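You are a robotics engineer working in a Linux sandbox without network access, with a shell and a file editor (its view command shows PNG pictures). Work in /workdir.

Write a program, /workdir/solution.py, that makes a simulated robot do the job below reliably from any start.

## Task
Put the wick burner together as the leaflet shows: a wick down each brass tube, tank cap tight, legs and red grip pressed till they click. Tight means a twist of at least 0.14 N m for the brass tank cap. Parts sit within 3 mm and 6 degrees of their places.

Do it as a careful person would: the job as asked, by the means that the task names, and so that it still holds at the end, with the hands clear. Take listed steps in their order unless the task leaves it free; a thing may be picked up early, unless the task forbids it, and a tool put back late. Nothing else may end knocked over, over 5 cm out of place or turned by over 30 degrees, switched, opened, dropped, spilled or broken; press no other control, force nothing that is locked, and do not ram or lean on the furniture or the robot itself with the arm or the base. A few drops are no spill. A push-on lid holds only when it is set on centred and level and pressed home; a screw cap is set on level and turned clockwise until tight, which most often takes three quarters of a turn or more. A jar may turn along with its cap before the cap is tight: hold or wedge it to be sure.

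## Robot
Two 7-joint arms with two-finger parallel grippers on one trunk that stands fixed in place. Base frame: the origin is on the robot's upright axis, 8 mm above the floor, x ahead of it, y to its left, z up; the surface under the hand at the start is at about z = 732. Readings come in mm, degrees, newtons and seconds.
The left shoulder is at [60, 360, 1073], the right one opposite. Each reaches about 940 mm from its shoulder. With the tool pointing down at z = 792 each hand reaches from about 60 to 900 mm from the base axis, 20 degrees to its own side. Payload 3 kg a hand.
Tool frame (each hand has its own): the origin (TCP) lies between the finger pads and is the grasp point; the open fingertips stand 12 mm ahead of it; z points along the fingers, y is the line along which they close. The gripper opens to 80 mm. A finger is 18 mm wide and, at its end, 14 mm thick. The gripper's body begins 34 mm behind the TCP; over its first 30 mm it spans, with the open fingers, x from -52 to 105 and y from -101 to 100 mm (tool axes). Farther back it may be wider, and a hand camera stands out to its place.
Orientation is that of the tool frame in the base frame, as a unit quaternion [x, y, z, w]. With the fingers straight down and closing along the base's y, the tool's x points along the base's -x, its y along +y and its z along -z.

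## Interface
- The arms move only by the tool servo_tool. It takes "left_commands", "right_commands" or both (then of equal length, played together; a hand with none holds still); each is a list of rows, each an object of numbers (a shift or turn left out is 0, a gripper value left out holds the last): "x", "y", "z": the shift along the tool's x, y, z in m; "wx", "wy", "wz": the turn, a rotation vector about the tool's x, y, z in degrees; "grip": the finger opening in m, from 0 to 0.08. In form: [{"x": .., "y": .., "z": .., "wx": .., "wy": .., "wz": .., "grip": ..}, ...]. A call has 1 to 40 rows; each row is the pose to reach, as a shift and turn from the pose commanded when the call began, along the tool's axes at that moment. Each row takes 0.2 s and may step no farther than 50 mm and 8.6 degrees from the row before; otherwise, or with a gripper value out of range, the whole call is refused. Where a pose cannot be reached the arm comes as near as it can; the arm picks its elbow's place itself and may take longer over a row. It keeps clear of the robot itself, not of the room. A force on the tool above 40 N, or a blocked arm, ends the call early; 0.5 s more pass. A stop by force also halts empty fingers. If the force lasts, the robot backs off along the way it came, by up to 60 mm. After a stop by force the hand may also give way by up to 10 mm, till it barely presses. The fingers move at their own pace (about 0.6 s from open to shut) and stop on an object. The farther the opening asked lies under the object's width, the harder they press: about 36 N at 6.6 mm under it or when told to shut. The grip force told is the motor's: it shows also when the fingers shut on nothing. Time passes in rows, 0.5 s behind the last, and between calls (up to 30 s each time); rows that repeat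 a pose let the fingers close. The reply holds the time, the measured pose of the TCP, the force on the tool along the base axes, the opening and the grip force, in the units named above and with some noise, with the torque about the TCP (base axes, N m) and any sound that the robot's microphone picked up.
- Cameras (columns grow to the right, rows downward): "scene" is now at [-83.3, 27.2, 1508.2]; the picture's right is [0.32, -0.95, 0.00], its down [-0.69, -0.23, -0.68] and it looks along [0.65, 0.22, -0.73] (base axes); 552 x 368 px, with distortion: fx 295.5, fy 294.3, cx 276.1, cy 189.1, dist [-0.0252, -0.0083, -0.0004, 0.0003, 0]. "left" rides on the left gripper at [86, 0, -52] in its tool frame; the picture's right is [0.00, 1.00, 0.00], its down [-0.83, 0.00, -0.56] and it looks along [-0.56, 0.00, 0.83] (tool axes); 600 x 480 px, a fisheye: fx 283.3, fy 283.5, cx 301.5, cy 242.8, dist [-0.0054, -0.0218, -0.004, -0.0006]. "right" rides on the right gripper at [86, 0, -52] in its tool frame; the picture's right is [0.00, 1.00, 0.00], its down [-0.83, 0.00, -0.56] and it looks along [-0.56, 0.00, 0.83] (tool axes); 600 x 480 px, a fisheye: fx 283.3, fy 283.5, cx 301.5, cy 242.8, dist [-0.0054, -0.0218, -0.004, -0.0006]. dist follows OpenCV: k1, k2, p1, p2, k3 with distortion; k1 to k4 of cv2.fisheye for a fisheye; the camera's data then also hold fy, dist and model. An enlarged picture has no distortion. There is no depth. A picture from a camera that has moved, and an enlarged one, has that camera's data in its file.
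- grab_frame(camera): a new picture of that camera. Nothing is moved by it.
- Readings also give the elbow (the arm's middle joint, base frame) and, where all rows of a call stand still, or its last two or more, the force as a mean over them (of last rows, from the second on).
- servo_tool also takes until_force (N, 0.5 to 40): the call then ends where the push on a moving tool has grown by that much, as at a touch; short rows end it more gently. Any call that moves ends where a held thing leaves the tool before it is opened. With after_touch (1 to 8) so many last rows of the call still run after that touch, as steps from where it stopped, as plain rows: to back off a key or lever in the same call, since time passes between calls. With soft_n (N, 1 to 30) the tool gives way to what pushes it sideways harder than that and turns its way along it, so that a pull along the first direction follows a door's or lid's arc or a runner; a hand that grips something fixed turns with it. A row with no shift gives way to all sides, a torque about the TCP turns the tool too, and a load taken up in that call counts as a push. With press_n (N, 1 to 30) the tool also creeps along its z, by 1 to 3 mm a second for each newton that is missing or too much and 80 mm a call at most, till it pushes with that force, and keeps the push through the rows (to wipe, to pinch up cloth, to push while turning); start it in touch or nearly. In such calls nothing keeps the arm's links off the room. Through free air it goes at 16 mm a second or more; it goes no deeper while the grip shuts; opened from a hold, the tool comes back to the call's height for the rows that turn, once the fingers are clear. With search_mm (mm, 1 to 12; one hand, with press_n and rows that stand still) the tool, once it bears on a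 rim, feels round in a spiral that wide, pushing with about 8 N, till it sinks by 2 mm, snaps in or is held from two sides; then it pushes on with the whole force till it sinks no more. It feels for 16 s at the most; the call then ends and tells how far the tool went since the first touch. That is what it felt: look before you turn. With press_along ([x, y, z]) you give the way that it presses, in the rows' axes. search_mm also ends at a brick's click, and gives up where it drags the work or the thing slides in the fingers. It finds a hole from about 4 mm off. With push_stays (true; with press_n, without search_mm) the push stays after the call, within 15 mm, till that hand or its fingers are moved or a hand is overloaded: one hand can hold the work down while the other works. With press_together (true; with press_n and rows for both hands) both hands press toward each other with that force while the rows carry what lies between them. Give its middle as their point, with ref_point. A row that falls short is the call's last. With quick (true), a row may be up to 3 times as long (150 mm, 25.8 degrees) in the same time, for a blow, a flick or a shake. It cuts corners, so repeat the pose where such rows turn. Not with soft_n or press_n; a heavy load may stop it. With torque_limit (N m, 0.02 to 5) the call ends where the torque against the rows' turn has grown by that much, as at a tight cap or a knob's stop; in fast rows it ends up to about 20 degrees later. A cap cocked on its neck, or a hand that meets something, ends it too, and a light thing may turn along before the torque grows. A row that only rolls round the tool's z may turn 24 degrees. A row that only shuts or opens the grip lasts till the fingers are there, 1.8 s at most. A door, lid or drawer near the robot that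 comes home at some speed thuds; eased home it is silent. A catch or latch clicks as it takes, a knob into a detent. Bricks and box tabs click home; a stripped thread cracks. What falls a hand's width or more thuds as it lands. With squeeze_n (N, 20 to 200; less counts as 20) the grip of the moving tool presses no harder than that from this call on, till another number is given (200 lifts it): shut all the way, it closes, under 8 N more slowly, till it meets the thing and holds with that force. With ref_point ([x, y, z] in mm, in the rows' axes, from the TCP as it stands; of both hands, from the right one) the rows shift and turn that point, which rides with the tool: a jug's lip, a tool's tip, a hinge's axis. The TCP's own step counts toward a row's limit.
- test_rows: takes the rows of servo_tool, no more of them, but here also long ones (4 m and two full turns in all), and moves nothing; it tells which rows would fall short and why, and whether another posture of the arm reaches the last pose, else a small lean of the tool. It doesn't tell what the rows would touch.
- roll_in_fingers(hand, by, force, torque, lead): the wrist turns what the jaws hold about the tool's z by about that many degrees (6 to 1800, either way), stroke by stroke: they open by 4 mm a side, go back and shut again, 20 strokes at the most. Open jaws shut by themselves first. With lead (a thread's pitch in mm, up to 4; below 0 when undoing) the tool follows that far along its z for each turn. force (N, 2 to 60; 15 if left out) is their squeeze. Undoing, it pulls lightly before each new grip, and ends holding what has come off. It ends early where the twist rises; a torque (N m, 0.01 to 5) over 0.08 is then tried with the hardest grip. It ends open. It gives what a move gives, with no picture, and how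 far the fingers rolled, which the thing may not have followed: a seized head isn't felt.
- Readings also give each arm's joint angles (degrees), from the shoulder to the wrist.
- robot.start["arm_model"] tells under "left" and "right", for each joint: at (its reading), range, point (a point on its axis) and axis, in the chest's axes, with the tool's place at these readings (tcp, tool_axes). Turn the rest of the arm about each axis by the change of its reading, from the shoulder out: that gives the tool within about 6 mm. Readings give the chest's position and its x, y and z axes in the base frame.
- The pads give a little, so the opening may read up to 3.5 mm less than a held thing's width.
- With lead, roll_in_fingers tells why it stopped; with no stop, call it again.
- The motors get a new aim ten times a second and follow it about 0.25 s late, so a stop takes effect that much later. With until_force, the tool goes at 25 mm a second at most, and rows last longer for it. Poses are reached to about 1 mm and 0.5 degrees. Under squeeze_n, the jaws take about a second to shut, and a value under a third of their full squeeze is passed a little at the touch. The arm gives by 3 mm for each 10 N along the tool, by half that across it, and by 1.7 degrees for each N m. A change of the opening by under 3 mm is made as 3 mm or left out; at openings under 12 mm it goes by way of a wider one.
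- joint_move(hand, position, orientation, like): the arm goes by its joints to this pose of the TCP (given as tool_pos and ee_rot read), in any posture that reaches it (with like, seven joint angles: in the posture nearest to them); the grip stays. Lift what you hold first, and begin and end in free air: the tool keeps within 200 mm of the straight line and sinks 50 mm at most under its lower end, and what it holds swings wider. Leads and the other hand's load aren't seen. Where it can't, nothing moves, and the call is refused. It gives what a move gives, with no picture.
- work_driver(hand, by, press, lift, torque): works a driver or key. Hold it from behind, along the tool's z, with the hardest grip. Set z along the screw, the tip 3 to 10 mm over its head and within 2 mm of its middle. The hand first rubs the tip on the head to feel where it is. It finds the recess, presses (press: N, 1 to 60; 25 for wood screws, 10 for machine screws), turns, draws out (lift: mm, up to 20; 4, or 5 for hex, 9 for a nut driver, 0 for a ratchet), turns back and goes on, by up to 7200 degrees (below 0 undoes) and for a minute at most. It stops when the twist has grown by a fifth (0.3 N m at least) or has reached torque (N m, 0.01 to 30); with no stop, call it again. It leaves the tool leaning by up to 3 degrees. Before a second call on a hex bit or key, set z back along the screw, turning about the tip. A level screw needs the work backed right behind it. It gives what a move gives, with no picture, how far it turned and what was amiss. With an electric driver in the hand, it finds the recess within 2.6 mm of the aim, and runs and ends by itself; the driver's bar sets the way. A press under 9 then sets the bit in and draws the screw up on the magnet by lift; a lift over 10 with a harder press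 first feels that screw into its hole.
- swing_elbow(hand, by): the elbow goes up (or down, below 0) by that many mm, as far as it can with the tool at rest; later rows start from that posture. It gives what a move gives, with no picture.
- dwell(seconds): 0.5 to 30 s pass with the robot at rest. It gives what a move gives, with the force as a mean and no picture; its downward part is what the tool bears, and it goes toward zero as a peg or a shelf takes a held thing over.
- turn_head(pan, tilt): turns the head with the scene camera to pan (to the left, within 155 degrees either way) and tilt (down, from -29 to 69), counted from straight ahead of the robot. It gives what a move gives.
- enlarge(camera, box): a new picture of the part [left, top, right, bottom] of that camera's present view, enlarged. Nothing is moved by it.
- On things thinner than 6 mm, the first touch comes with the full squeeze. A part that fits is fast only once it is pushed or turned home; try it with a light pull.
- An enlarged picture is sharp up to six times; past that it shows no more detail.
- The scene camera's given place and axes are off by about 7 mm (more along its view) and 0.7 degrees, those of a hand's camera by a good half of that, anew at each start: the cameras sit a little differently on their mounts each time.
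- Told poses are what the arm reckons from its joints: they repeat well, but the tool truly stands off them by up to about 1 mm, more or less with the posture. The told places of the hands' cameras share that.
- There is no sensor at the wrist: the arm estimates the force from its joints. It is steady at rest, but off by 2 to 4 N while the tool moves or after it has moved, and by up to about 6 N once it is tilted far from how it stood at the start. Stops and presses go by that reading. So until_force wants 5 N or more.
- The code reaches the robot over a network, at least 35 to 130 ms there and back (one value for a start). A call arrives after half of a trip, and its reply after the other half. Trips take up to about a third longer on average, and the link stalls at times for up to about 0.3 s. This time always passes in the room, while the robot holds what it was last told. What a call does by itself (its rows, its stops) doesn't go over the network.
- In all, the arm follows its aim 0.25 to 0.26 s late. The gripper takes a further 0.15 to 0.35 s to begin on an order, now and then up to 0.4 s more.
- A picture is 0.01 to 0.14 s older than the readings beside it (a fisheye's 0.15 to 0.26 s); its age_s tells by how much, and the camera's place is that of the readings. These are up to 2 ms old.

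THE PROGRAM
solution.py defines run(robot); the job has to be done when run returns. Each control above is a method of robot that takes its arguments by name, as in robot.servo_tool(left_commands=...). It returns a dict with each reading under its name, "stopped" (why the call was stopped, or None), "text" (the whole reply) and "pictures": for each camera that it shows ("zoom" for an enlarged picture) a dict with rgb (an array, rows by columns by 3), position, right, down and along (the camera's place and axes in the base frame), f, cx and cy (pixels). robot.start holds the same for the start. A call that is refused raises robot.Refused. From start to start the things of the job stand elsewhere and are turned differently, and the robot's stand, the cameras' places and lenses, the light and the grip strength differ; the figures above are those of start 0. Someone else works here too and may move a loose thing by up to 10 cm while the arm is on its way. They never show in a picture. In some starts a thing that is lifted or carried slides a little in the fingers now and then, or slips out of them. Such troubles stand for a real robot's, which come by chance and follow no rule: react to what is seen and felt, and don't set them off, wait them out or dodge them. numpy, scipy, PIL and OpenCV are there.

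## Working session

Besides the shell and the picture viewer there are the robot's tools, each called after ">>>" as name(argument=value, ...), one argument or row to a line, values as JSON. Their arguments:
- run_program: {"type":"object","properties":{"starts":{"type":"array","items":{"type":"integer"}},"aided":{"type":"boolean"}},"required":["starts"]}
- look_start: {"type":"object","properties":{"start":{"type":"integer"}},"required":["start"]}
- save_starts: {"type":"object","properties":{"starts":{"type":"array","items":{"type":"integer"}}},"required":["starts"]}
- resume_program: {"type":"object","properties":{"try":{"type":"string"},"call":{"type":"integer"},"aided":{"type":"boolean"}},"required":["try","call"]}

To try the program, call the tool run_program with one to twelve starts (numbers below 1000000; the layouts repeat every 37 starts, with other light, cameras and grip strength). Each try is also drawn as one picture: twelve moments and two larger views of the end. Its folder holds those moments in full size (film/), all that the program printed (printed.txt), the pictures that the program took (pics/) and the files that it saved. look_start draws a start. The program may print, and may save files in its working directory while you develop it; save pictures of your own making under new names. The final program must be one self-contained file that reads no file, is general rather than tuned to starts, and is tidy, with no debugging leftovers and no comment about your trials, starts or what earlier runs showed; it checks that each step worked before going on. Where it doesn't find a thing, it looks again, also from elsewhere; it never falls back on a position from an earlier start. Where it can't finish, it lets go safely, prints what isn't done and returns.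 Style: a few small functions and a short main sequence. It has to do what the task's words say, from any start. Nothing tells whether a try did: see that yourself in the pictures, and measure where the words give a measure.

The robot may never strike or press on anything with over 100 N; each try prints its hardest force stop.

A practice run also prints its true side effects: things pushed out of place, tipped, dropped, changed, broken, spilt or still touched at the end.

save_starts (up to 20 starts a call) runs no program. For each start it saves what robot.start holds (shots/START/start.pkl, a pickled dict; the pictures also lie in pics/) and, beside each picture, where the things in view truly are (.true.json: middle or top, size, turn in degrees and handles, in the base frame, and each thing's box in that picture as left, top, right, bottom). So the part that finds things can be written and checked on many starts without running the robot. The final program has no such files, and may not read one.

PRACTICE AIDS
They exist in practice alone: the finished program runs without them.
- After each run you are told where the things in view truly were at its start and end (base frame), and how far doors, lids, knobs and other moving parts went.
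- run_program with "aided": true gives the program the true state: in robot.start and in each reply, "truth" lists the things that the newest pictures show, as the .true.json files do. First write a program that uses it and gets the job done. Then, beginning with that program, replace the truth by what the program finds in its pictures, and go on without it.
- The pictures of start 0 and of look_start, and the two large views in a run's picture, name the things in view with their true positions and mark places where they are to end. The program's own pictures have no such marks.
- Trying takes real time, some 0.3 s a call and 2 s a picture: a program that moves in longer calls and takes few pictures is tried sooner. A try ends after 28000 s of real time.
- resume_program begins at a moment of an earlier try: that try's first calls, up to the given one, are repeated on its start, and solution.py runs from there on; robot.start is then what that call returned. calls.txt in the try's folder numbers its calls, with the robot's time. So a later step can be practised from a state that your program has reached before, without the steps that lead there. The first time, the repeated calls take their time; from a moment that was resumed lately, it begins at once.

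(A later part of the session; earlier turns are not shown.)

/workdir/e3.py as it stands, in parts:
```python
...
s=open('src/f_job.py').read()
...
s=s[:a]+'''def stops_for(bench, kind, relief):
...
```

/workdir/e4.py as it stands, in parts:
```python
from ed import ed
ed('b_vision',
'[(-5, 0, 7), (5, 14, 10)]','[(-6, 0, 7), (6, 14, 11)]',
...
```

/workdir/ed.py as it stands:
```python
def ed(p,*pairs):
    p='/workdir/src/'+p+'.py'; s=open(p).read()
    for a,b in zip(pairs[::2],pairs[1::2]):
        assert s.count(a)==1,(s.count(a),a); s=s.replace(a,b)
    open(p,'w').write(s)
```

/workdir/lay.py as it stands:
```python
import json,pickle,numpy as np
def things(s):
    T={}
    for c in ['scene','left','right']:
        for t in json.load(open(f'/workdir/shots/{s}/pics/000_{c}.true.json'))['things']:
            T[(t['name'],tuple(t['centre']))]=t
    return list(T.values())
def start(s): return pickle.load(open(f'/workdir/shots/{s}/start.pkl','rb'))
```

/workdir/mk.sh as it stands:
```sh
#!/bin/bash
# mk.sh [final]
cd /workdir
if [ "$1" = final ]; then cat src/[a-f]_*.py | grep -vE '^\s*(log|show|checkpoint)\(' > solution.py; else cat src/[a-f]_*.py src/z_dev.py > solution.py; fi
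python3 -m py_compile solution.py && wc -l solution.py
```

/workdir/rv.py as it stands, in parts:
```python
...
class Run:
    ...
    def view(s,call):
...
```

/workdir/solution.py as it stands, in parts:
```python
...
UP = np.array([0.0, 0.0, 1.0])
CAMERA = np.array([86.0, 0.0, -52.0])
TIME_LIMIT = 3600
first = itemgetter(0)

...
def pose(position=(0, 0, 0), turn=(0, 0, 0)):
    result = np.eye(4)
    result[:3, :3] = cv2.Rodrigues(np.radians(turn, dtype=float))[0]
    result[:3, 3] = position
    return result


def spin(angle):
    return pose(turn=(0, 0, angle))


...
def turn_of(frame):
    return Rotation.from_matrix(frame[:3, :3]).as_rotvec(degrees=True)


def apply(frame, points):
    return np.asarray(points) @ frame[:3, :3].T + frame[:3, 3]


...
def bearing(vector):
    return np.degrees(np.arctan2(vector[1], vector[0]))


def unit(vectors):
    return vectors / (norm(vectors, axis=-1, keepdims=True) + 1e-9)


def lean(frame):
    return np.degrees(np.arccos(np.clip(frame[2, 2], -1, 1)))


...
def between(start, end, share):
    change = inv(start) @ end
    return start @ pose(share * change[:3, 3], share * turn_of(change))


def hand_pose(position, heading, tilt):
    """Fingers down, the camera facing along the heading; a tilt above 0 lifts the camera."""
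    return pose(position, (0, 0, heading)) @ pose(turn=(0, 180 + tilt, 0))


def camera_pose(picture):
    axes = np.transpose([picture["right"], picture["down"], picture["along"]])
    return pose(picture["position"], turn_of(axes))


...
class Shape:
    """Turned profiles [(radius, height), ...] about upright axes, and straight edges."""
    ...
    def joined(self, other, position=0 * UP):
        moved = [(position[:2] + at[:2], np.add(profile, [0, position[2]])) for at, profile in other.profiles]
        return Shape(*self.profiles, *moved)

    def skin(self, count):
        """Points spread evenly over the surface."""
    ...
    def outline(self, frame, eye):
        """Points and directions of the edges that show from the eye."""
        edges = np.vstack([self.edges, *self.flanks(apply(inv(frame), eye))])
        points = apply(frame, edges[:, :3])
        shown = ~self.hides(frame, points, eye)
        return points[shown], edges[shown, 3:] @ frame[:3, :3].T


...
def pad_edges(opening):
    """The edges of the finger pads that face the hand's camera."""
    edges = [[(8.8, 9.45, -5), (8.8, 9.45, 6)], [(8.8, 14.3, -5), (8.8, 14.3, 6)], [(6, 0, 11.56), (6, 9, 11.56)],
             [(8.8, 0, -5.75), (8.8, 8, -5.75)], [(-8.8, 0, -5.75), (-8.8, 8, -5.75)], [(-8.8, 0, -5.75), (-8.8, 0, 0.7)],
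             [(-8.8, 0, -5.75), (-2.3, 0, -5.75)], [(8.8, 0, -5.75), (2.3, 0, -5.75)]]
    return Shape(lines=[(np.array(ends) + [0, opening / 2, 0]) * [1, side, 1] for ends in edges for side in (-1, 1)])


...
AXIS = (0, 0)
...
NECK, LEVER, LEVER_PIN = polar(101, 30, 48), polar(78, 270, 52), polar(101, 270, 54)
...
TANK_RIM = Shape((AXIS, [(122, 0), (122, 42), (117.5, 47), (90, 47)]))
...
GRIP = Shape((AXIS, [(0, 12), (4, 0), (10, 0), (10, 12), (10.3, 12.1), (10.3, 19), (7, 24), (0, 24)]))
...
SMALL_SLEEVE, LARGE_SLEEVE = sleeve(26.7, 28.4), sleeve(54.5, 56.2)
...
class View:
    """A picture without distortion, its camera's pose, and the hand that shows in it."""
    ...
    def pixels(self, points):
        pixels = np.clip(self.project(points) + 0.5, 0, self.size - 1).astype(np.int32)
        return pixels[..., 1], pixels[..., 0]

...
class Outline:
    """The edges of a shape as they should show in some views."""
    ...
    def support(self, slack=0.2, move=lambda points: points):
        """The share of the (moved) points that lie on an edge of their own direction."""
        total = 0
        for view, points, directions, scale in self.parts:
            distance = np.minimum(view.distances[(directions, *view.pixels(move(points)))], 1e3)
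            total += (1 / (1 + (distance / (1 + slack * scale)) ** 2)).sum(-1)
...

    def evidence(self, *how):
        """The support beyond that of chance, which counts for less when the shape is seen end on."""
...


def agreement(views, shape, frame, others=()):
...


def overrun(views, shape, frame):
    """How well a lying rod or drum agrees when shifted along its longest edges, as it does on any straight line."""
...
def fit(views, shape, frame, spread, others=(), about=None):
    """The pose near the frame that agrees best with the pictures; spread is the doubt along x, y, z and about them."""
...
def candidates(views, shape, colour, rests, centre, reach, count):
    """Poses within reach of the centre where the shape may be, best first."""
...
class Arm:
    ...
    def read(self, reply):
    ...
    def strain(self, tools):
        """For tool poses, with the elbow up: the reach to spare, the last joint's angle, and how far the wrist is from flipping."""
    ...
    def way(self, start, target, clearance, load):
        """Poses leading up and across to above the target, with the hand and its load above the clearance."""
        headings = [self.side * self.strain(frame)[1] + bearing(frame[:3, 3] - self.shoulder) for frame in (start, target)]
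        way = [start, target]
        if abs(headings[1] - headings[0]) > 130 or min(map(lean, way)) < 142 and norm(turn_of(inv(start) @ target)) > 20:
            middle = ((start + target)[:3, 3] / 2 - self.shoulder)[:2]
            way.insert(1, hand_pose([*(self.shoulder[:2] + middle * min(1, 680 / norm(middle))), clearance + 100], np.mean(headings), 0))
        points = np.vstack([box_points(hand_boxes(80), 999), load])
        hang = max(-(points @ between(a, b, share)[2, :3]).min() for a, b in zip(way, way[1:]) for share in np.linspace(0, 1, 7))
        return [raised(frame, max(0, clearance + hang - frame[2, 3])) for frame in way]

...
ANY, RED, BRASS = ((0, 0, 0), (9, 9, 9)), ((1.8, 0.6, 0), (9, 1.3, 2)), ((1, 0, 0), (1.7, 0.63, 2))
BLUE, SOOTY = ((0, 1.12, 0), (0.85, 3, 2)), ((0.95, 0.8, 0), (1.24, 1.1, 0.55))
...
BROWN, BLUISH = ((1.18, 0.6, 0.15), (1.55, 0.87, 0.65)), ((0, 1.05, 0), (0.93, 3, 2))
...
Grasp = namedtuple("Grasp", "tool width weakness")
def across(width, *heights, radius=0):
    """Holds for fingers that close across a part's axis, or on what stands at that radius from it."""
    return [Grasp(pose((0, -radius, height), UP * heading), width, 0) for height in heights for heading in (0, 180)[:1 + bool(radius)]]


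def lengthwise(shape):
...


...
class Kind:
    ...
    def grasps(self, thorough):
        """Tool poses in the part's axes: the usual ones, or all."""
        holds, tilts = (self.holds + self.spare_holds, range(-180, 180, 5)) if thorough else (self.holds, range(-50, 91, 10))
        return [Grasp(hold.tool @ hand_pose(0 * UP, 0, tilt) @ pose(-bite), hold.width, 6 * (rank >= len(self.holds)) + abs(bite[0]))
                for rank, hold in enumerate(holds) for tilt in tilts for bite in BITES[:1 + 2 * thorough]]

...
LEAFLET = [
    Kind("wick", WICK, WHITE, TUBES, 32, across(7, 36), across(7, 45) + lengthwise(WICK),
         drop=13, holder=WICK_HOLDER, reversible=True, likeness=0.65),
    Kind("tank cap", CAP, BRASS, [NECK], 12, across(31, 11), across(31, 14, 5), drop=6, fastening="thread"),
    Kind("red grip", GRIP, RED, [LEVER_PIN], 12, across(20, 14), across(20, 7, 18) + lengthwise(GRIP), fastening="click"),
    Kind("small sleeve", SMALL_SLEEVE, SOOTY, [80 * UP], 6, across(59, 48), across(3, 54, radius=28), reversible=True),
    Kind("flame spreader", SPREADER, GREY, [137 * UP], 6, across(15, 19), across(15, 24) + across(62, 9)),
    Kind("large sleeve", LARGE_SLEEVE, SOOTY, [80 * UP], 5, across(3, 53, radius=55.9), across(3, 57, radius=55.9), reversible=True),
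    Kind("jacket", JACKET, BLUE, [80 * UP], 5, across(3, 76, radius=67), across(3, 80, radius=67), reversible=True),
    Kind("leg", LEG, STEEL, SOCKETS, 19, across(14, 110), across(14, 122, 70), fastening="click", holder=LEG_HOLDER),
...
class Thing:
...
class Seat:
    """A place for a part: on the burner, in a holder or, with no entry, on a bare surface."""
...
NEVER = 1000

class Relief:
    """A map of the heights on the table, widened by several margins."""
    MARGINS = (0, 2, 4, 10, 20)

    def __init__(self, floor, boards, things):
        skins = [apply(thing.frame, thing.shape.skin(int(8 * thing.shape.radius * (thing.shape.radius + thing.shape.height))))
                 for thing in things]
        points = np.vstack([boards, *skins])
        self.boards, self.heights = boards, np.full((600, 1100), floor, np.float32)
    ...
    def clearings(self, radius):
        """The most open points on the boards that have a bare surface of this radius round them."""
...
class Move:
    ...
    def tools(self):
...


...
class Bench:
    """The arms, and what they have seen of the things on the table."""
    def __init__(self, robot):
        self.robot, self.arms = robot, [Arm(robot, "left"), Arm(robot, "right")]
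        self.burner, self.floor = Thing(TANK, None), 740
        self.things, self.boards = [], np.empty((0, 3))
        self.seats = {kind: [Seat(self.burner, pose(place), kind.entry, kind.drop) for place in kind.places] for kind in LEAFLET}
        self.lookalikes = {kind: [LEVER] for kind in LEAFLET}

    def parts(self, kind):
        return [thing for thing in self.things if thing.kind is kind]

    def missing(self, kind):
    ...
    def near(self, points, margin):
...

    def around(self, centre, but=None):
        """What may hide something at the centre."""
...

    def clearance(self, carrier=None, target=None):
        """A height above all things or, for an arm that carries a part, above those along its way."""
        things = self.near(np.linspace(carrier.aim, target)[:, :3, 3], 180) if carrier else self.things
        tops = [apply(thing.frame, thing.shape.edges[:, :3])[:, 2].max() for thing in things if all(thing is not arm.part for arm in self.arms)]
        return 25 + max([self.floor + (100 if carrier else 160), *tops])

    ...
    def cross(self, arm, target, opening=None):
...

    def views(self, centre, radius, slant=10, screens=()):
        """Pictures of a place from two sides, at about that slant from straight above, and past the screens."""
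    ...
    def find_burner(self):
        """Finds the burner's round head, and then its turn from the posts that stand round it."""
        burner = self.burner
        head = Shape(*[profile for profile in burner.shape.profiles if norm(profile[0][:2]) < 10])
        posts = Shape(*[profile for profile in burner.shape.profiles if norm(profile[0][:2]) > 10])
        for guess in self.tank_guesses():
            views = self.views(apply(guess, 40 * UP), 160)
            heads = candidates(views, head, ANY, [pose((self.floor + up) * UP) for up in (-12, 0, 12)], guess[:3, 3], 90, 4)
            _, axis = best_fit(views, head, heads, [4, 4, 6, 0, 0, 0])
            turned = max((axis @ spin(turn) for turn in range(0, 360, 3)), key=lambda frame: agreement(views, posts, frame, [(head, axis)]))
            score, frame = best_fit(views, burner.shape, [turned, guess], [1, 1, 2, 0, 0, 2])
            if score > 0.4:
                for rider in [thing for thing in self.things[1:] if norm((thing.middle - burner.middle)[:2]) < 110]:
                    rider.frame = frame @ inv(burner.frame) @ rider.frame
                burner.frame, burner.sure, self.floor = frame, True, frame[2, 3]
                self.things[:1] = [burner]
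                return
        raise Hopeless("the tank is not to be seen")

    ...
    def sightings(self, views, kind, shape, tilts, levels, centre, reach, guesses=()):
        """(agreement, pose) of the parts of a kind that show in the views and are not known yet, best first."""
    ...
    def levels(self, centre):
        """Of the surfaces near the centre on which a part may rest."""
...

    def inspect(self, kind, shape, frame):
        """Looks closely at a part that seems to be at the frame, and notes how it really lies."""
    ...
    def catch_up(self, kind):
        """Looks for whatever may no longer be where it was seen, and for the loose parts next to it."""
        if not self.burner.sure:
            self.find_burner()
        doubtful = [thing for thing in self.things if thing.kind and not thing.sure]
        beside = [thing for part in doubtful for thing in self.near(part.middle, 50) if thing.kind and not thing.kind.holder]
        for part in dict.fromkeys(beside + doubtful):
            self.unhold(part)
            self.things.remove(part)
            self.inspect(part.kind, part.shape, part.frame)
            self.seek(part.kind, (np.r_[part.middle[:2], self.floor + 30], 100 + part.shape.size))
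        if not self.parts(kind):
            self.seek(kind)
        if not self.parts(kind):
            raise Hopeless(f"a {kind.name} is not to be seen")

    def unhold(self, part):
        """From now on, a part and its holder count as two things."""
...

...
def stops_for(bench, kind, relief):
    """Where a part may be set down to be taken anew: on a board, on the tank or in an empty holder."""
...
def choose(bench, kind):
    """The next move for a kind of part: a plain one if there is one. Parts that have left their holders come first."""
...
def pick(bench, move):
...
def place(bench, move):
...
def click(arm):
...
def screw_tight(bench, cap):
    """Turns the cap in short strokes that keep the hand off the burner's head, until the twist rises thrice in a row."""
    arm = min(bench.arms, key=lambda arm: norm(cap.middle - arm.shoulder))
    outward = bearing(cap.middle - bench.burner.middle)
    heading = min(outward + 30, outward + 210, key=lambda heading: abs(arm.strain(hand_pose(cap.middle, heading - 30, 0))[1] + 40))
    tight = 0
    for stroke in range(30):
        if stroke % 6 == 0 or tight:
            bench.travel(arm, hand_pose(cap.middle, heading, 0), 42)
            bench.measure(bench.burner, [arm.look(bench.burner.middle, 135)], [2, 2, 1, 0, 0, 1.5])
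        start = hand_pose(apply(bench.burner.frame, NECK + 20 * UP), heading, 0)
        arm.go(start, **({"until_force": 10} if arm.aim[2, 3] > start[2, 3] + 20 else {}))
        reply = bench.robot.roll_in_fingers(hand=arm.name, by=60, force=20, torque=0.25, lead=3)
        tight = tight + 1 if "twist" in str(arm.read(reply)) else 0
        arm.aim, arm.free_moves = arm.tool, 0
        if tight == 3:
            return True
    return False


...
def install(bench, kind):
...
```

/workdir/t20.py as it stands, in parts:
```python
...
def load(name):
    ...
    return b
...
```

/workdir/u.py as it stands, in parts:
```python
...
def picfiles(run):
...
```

```bash
cd /workdir; cp solution.py old/solution035.py; cat > wrap.py <<'E'
W = {
('b_vision',25): '''        spread = np.interp((np.arange(count) + 0.5) / count, np.r_[0, area] / area[-1], range(len(area) + 1))
        share, band = np.modf(spread)''',
('b_vision',80): '''    profile = [(inner, 0.8), (bead, 0.8), (wall, 3.3), (wall, 60.1), (bead, 62.6), (inner, 62.6), (inner, 0.9)]
    return Shape((AXIS, profile))''',
('b_vision',86): '''             [(8.8, 0, -5.75), (8.8, 8, -5.75)], [(-8.8, 0, -5.75), (-8.8, 8, -5.75)],
             [(-8.8, 0, -5.75), (-8.8, 0, 0.7)],''',
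('b_vision',104): '''        ticks = [np.linspace(a, b, int((b - a) / spacing) + 2) for a, b in zip(low, high)]
        lattice = np.array(list(itertools.product(*ticks)))''',
('b_vision',148): '''    dx, dy = slope.real.astype(np.int16), slope.imag.astype(np.int16)
    edges = cv2.Canny(dx, dy, 2.5 * grain, 4 * grain, L2gradient=True) > 0''',
('b_vision',211): '''            side_on = norm(np.cross(frame[:3, 2], unit(frame[:3, 3] - view.eye)))
            breadth = np.hypot(shape.radius, side_on * shape.height / 2)''',
('b_vision',290): '''            samples = apply(frame, skin) + tile[:, None]
            tinted = np.mean([mask[view.pixels(samples)] for view, mask in zip(views, masks)], (0, 2))''',
('b_vision',293): '''                outline = Outline(views, shape, frame, count=80)
                merit = outline.evidence(step / 4, lambda points: points + shifts[:, None])''',
('c_arm',35): '''        points, axes = np.array(self.model["point"]), np.array(self.model["axis"])
        for angle, point, axis in zip(joints - self.model["at"], points, axes):''',
('c_arm',88): '''        """For tool poses, elbow up: the reach to spare, the last joint's angle and the wrist's margin to flipping."""''',
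('c_arm',104): '''        headings = [self.side * self.strain(frame)[1] + bearing(frame[:3, 3] - self.shoulder)
                    for frame in (start, target)]''',
('c_arm',106): '''        tips_over = min(map(lean, way)) < 142 and norm(turn_of(inv(start) @ target)) > 20
        if tips_over or abs(headings[1] - headings[0]) > 130:''',
('c_arm',108): '''            middle = self.shoulder[:2] + middle * min(1, 680 / norm(middle))
            way.insert(1, hand_pose([*middle, clearance + 100], np.mean(headings), 0))''',
('c_arm',110): '''        hang = max(-(points @ between(a, b, share)[2, :3]).min()
                   for a, b in zip(way, way[1:]) for share in np.linspace(0, 1, 7))''',
('d_plan',15): '''    return [Grasp(pose((0, -radius, height), UP * heading), width, 0)
            for height in heights for heading in ((0, 180) if radius else (0,))]''',
('d_plan',39): '''        holds = self.holds + self.spare_holds if thorough else self.holds
        tilts = range(-180, 180, 5) if thorough else range(-50, 91, 10)''',
('d_plan',40): '''        return [Grasp(hold.tool @ hand_pose(0 * UP, 0, tilt) @ pose(-bite), hold.width,
                      6 * (rank >= len(self.holds)) + abs(bite[0]))''',
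('d_plan',54): '''    Kind("red grip", GRIP, RED, [LEVER_PIN], 12, across(20, 14), across(20, 7, 18) + lengthwise(GRIP),
         fastening="click"),''',
('d_plan',57): '''    Kind("large sleeve", LARGE_SLEEVE, SOOTY, [80 * UP], 5, across(3, 53, radius=55.9), across(3, 57, radius=55.9),
         reversible=True),''',
('d_plan',104): '''        counts = [int(8 * thing.shape.radius * (thing.shape.radius + thing.shape.height)) for thing in things]''',
('d_plan',105): '''        skins = [apply(thing.frame, thing.shape.skin(count)) for thing, count in zip(things, counts)]''',
('d_plan',110): '''        self.layers = np.dstack([cv2.dilate(self.heights, disc(margin + 1)) + margin - 1.5 for margin in self.MARGINS])''',
('d_plan',109): None,
('d_plan',122): '''        uneven = cv2.morphologyEx(self.heights, cv2.MORPH_GRADIENT, disc(int(radius)))''',
('d_plan',142): '''    tests = (body, 99, [NEVER, 0, 0, 0, 0]), (fingers, 6, [NEVER, 8, 3, 0.5, 0]), (body, 13, [NEVER, 50, 30, 4, 1])
    for boxes, spacing, weights in tests:''',
('e_bench',10): '''        self.seats = {kind: [Seat(self.burner, pose(place), kind.entry, kind.drop) for place in kind.places]
                      for kind in LEAFLET}''',
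('e_bench',20): '''        return [thing for thing in self.things
                if norm((points - thing.middle)[..., :2], axis=-1).min() < thing.shape.size + margin]''',
('e_bench',29): '''        tops = [apply(thing.frame, thing.shape.edges[:, :3])[:, 2].max() for thing in things
                if all(thing is not arm.part for arm in self.arms)]''',
('e_bench',72): '''                wrist_reach = norm((apply(tool, -207 * UP) - arm.shoulder)[:2])
                cramped = max(0, 20 - spare, 120 - wrist_reach / 2, 20 - 100 * ease)''',
('e_bench',94): '''            view = View(picture, camera_pose(picture))
            yield from candidates([view], TANK_RIM, BLUISH, [pose(self.floor * UP)], *WORKSPACE, 1)''',
('e_bench',103): '''            rests = [pose((self.floor + up) * UP) for up in (-12, 0, 12)]
            heads = candidates(views, head, ANY, rests, guess[:3, 3], 90, 4)''',
('e_bench',105): '''            turned = max((axis @ spin(turn) for turn in range(0, 360, 3)),
                         key=lambda frame: agreement(views, posts, frame, [(head, axis)]))''',
('e_bench',131): '''        count = len(kind.places) + 5 + len(rests) // 15
        for frame in [*guesses, *candidates(views, shape, kind.colour, rests, centre, reach, count)]:''',
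('e_bench',133): '''            spread = [2, 2, len(levels), doubt, doubt, max(doubt, 2)]
            frame = fit(views, shape, frame, spread, self.around(frame[:3, 3]))''',
('e_bench',138): '''            unknown = norm((known - middle)[:, :2], axis=1).min() > 15
            if unknown and outline.support() > max(0.38, 0.2 + overrun(views, shape, frame)):''',
('e_bench',151): '''            seen = self.sightings(views, kind, shape, (0, 15, 30, 60, 90), self.levels(centre), centre, 0, [frame])
            score, frame = next(seen, (0, frame))''',
('e_bench',184): '''                views = self.views(centre, radius, slant)
                seen = self.sightings(views, kind, kind.shape, tilts, self.levels(centre), centre, radius)''',
('e_bench',195): '''        beside = [thing for part in doubtful for thing in self.near(part.middle, 50)
                  if thing.kind and not thing.kind.holder]''',
('f_job',8): '''    clearings = relief.clearings(min(shape.size, 35) + 12)
    stops = [Seat(burner, inv(burner.frame) @ pose(point) @ rest) for point in clearings for rest in rests]''',
('f_job',10): '''    holders = [thing for thing in bench.things if thing.shape is kind.holder]
    return stops + [Seat(holder, np.eye(4), kind.holder.height) for holder in holders''',
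('f_job',11): '''                    if all(norm(holder.frame - part.frame) > 8 for part in bench.parts(kind))]''',
('f_job',151): '''    """Turns the cap in short strokes, which keep the hand off the burner's head, until three in a row meet a stop."""''',
('f_job',154): '''    heading = min(outward + 30, outward + 210,
                  key=lambda heading: abs(arm.strain(hand_pose(cap.middle, heading - 30, 0))[1] + 40))''',
}
for name in {k[0] for k in W}:
    L = open('old/src035/%s.py' % name).read().split('\n')
    out = [W.get((name, i + 1), l) for i, l in enumerate(L)]
    open('src/%s.py' % name, 'w').write('\n'.join(l for l in out if l is not None))
from ed import ed
ed('d_plan', '''class Relief:''', '''def disc(width):
    return cv2.getStructuringElement(cv2.MORPH_ELLIPSE, (width, width))


class Relief:''')
ed('a_base', '''TIME_LIMIT = 3600
''', '''WORKSPACE = (700, 0), 600  # middle and radius of the area ahead of the robot
TIME_LIMIT = 3600
''')
E
diff -r src old/src035 && python3 wrap.py && ./mk.sh final && python3 lint.py; diff old/solution035.py solution.py | grep '^<' | awk 'length<=122'; cat t20.py
```

```text
1268 solution.py
unknown attrs ['Refused', 'enlarge', 'grab_frame', 'joint_move', 'roll_in_fingers', 'servo_tool', 'start', 'test_rows', 'turn_head', 'weakness']
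unknown names []
unused ['_', '__init__', 'run']
longest line 120
<                  for thing in things]
<         discs = [cv2.getStructuringElement(cv2.MORPH_ELLIPSE, (margin + 1, margin + 1)) for margin in self.MARGINS]
<     return stops + [Seat(holder, np.eye(4), kind.holder.height) for holder in bench.things
# offline planner: whole job, strays, moved parts
from t16 import *
import rv
L=[]
rv.log=lambda *a: L.append('%s %s %s%s%s'%(a[3][4:],a[4][0],a[7],' '+a[5] if not a[5].endswith('k0') else '',' ->'+a[8][5:] if a[8] else ''))
rv.feasible=lambda b,m: True
def load(name):
    floor,boards,T=pickle.load(open('S/%s.pkl'%name,'rb'))
    b=Bench(Rob); b.floor=floor; b.boards=boards; b.burner.frame=T[0][1]
    b.things=[b.burner]+[Thing(K[n].shape.joined(K[n].holder) if K[n].holder else K[n].shape,f,K[n]) for n,f in T[1:]]
    return b
def seat_it(b,part,seat):
    b.unhold(part); b.seats[part.kind].remove(seat); b.things.remove(part); b.burner.shape=b.burner.shape.joined(part.shape,seat.offset[:3,3])
def one(b,kind):
    del L[:]
    for n in range(5):
        try: m=choose(b,kind)
        except Failed: return 'FAIL '+'; '.join(L)
        b.unhold(m.part); m.part.frame=m.seat.frame
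        if m.seat in b.seats[kind]: seat_it(b,m.part,m.seat); return '; '.join(L)
    return 'LOOP '+'; '.join(L)
def upto(b,kind):
    for k in LEAFLET[:LEAFLET.index(kind)]:
        for p,s in zip(b.parts(k),list(b.seats[k])): seat_it(b,p,s)
NAMES=[f[2:-4] for f in sorted(glob.glob('S/0*.pkl'))]
if __name__=='__main__':
  for name in NAMES[int(sys.argv[1])::2]:
    b=load(name); t=time.time(); out=[]
    for k in LEAFLET:
        o=[one(b,k) for _ in k.places]
        if k.name not in('red grip',): o=[x if 'FAIL' in x or '>' in x or 'weak' in x else x.split()[0] for x in o]
        out.append(k.name[:4]+' '+' '.join(o[:3] if 'FAIL' not in ''.join(o) else o))
    print(name[9:],'|'.join(out),'%.0fs'%(time.time()-t),flush=True)
```

```bash
cd /workdir; cat > t38.py <<'E'
# old vs new final build: same outputs on recorded data
import sys,glob,pickle,hashlib
exec(open(sys.argv[1]).read())
from u import picfiles
from lay import start
class Rob: start=start(0)
K={k.name:k for k in LEAFLET}; OUT=[]
d='runs/035_start281'; V,F=pickle.load(open(d+'/F.pkl','rb')); files=picfiles(d)
def view(c):
    p,cam,t,o=V[c]; return View(dict(p,rgb=cv2.imread(files[c])[...,::-1].copy()),cam,t,o)
floor,boards,T=pickle.load(open(d+'/B.pkl','rb'))
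b=Bench(Rob); b.floor=floor; b.boards=boards; b.burner.frame=T[0][1]; b.things=[b.burner]
b.views=lambda *a,**k:[view(c) for c in F[0][1]]
b.find_burner(); OUT.append(b.burner.frame)
f=[x for x in F if 'inspect' in x[0] and lean(x[3])>80][0]; b.views=lambda *a,**k:[view(c) for c in f[1]]
b.inspect(K['red grip'],GRIP,f[3]); OUT+= [t.frame for t in b.things]
b.things=[b.burner]+[Thing(K[n].shape.joined(K[n].holder) if K[n].holder else K[n].shape,f,K[n]) for n,f in T[1:]]
feasible=lambda b,m:True
for k in LEAFLET:
    m=choose(b,k); OUT+=m.tools()+m.arm.way(*m.tools(),b.clearance(),0*UP)
    b.unhold(m.part); m.part.frame=m.seat.frame
    OUT+=[s.frame for s in stops_for(b,k,Relief(b.floor,b.boards,b.things))]
print(len(OUT),hashlib.md5(np.array(OUT).round(6).tobytes()).hexdigest())
E
python3 t38.py old/solution035.py & python3 t38.py solution.py; wait; grep -n "def pad_edges" -A9 solution.py; sed -n 1,35p solution.py
```

```text
210 57b0964b205fb92bb1cae5873023007f
210 57b0964b205fb92bb1cae5873023007f
184:def pad_edges(opening):
185-    """The edges of the finger pads that face the hand's camera."""
186-    edges = [[(8.8, 9.45, -5), (8.8, 9.45, 6)], [(8.8, 14.3, -5), (8.8, 14.3, 6)], [(6, 0, 11.56), (6, 9, 11.56)],
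187-             [(8.8, 0, -5.75), (8.8, 8, -5.75)], [(-8.8, 0, -5.75), (-8.8, 8, -5.75)],
188-             [(-8.8, 0, -5.75), (-8.8, 0, 0.7)],
189-             [(-8.8, 0, -5.75), (-2.3, 0, -5.75)], [(8.8, 0, -5.75), (2.3, 0, -5.75)]]
190-    return Shape(lines=[(np.array(ends) + [0, opening / 2, 0]) * [1, side, 1] for ends in edges for side in (-1, 1)])
191-
192-
193-def hand_boxes(opening):
"""Assembles the wick burner with two arms, guided by the hand cameras.

Lengths are in mm and angles in degrees; a pose is a 4 x 4 matrix.
"""
import itertools
from collections import namedtuple
from contextlib import suppress
from dataclasses import dataclass
from operator import itemgetter

import cv2
import numpy as np
from numpy.linalg import inv, norm
from scipy.sparse.csgraph import dijkstra
from scipy.spatial.transform import Rotation

UP = np.array([0.0, 0.0, 1.0])
CAMERA = np.array([86.0, 0.0, -52.0])
WORKSPACE = (700, 0), 600  # middle and radius of the area ahead of the robot
TIME_LIMIT = 3600
first = itemgetter(0)


class Failed(Exception):
    """A step did not work out."""


class OutOfReach(Failed):
    """An arm could not follow."""


class Hopeless(Exception):
    """There is no point in trying again."""
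```

```bash
cd /workdir; python3 - <<'E'
from ed import ed
ed('b_vision', '''             [(-8.8, 0, -5.75), (-8.8, 0, 0.7)],
             [(-8.8, 0, -5.75), (-2.3, 0, -5.75)], [(8.8, 0, -5.75), (2.3, 0, -5.75)]]
''', '''             [(-8.8, 0, -5.75), (-8.8, 0, 0.7)], [(-8.8, 0, -5.75), (-2.3, 0, -5.75)],
             [(8.8, 0, -5.75), (2.3, 0, -5.75)]]
''')
ed('f_job', '''def pick(bench, move):
''', '''def pick(bench, move):
    """Measures the part from above and again from close by, then shuts the fingers on it."""
''', '''def place(bench, move):
''', '''def place(bench, move):
    """Lines the held part up with its seat by sight and lowers it by feel until it engages."""
''', '''def click(arm):
''', '''def click(arm):
    """Presses the held part down; returns whether it was heard to click."""
''', '''def install(bench, kind):
''', '''def install(bench, kind):
    """Fills all seats of one kind of part, looking afresh after each setback."""
''')
E
./mk.sh final; python3 lint.py; cp solution.py old/solution037.py; cp -r src old/src037; md5sum solution.py; python3 -c "print([n%37 for n in (1001,2003,3010,4020,5033,6048,7064,8081,9099,12345,67890,314159)])"
```

```text
1272 solution.py
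unknown attrs ['Refused', 'enlarge', 'grab_frame', 'joint_move', 'roll_in_fingers', 'servo_tool', 'start', 'test_rows', 'turn_head', 'weakness']
unknown names []
unused ['_', '__init__', 'run']
longest line 120
d48765467b8f6d80b1a5a3c7ca9c330b  solution.py
[2, 5, 13, 24, 1, 17, 34, 15, 34, 24, 32, 29]
```

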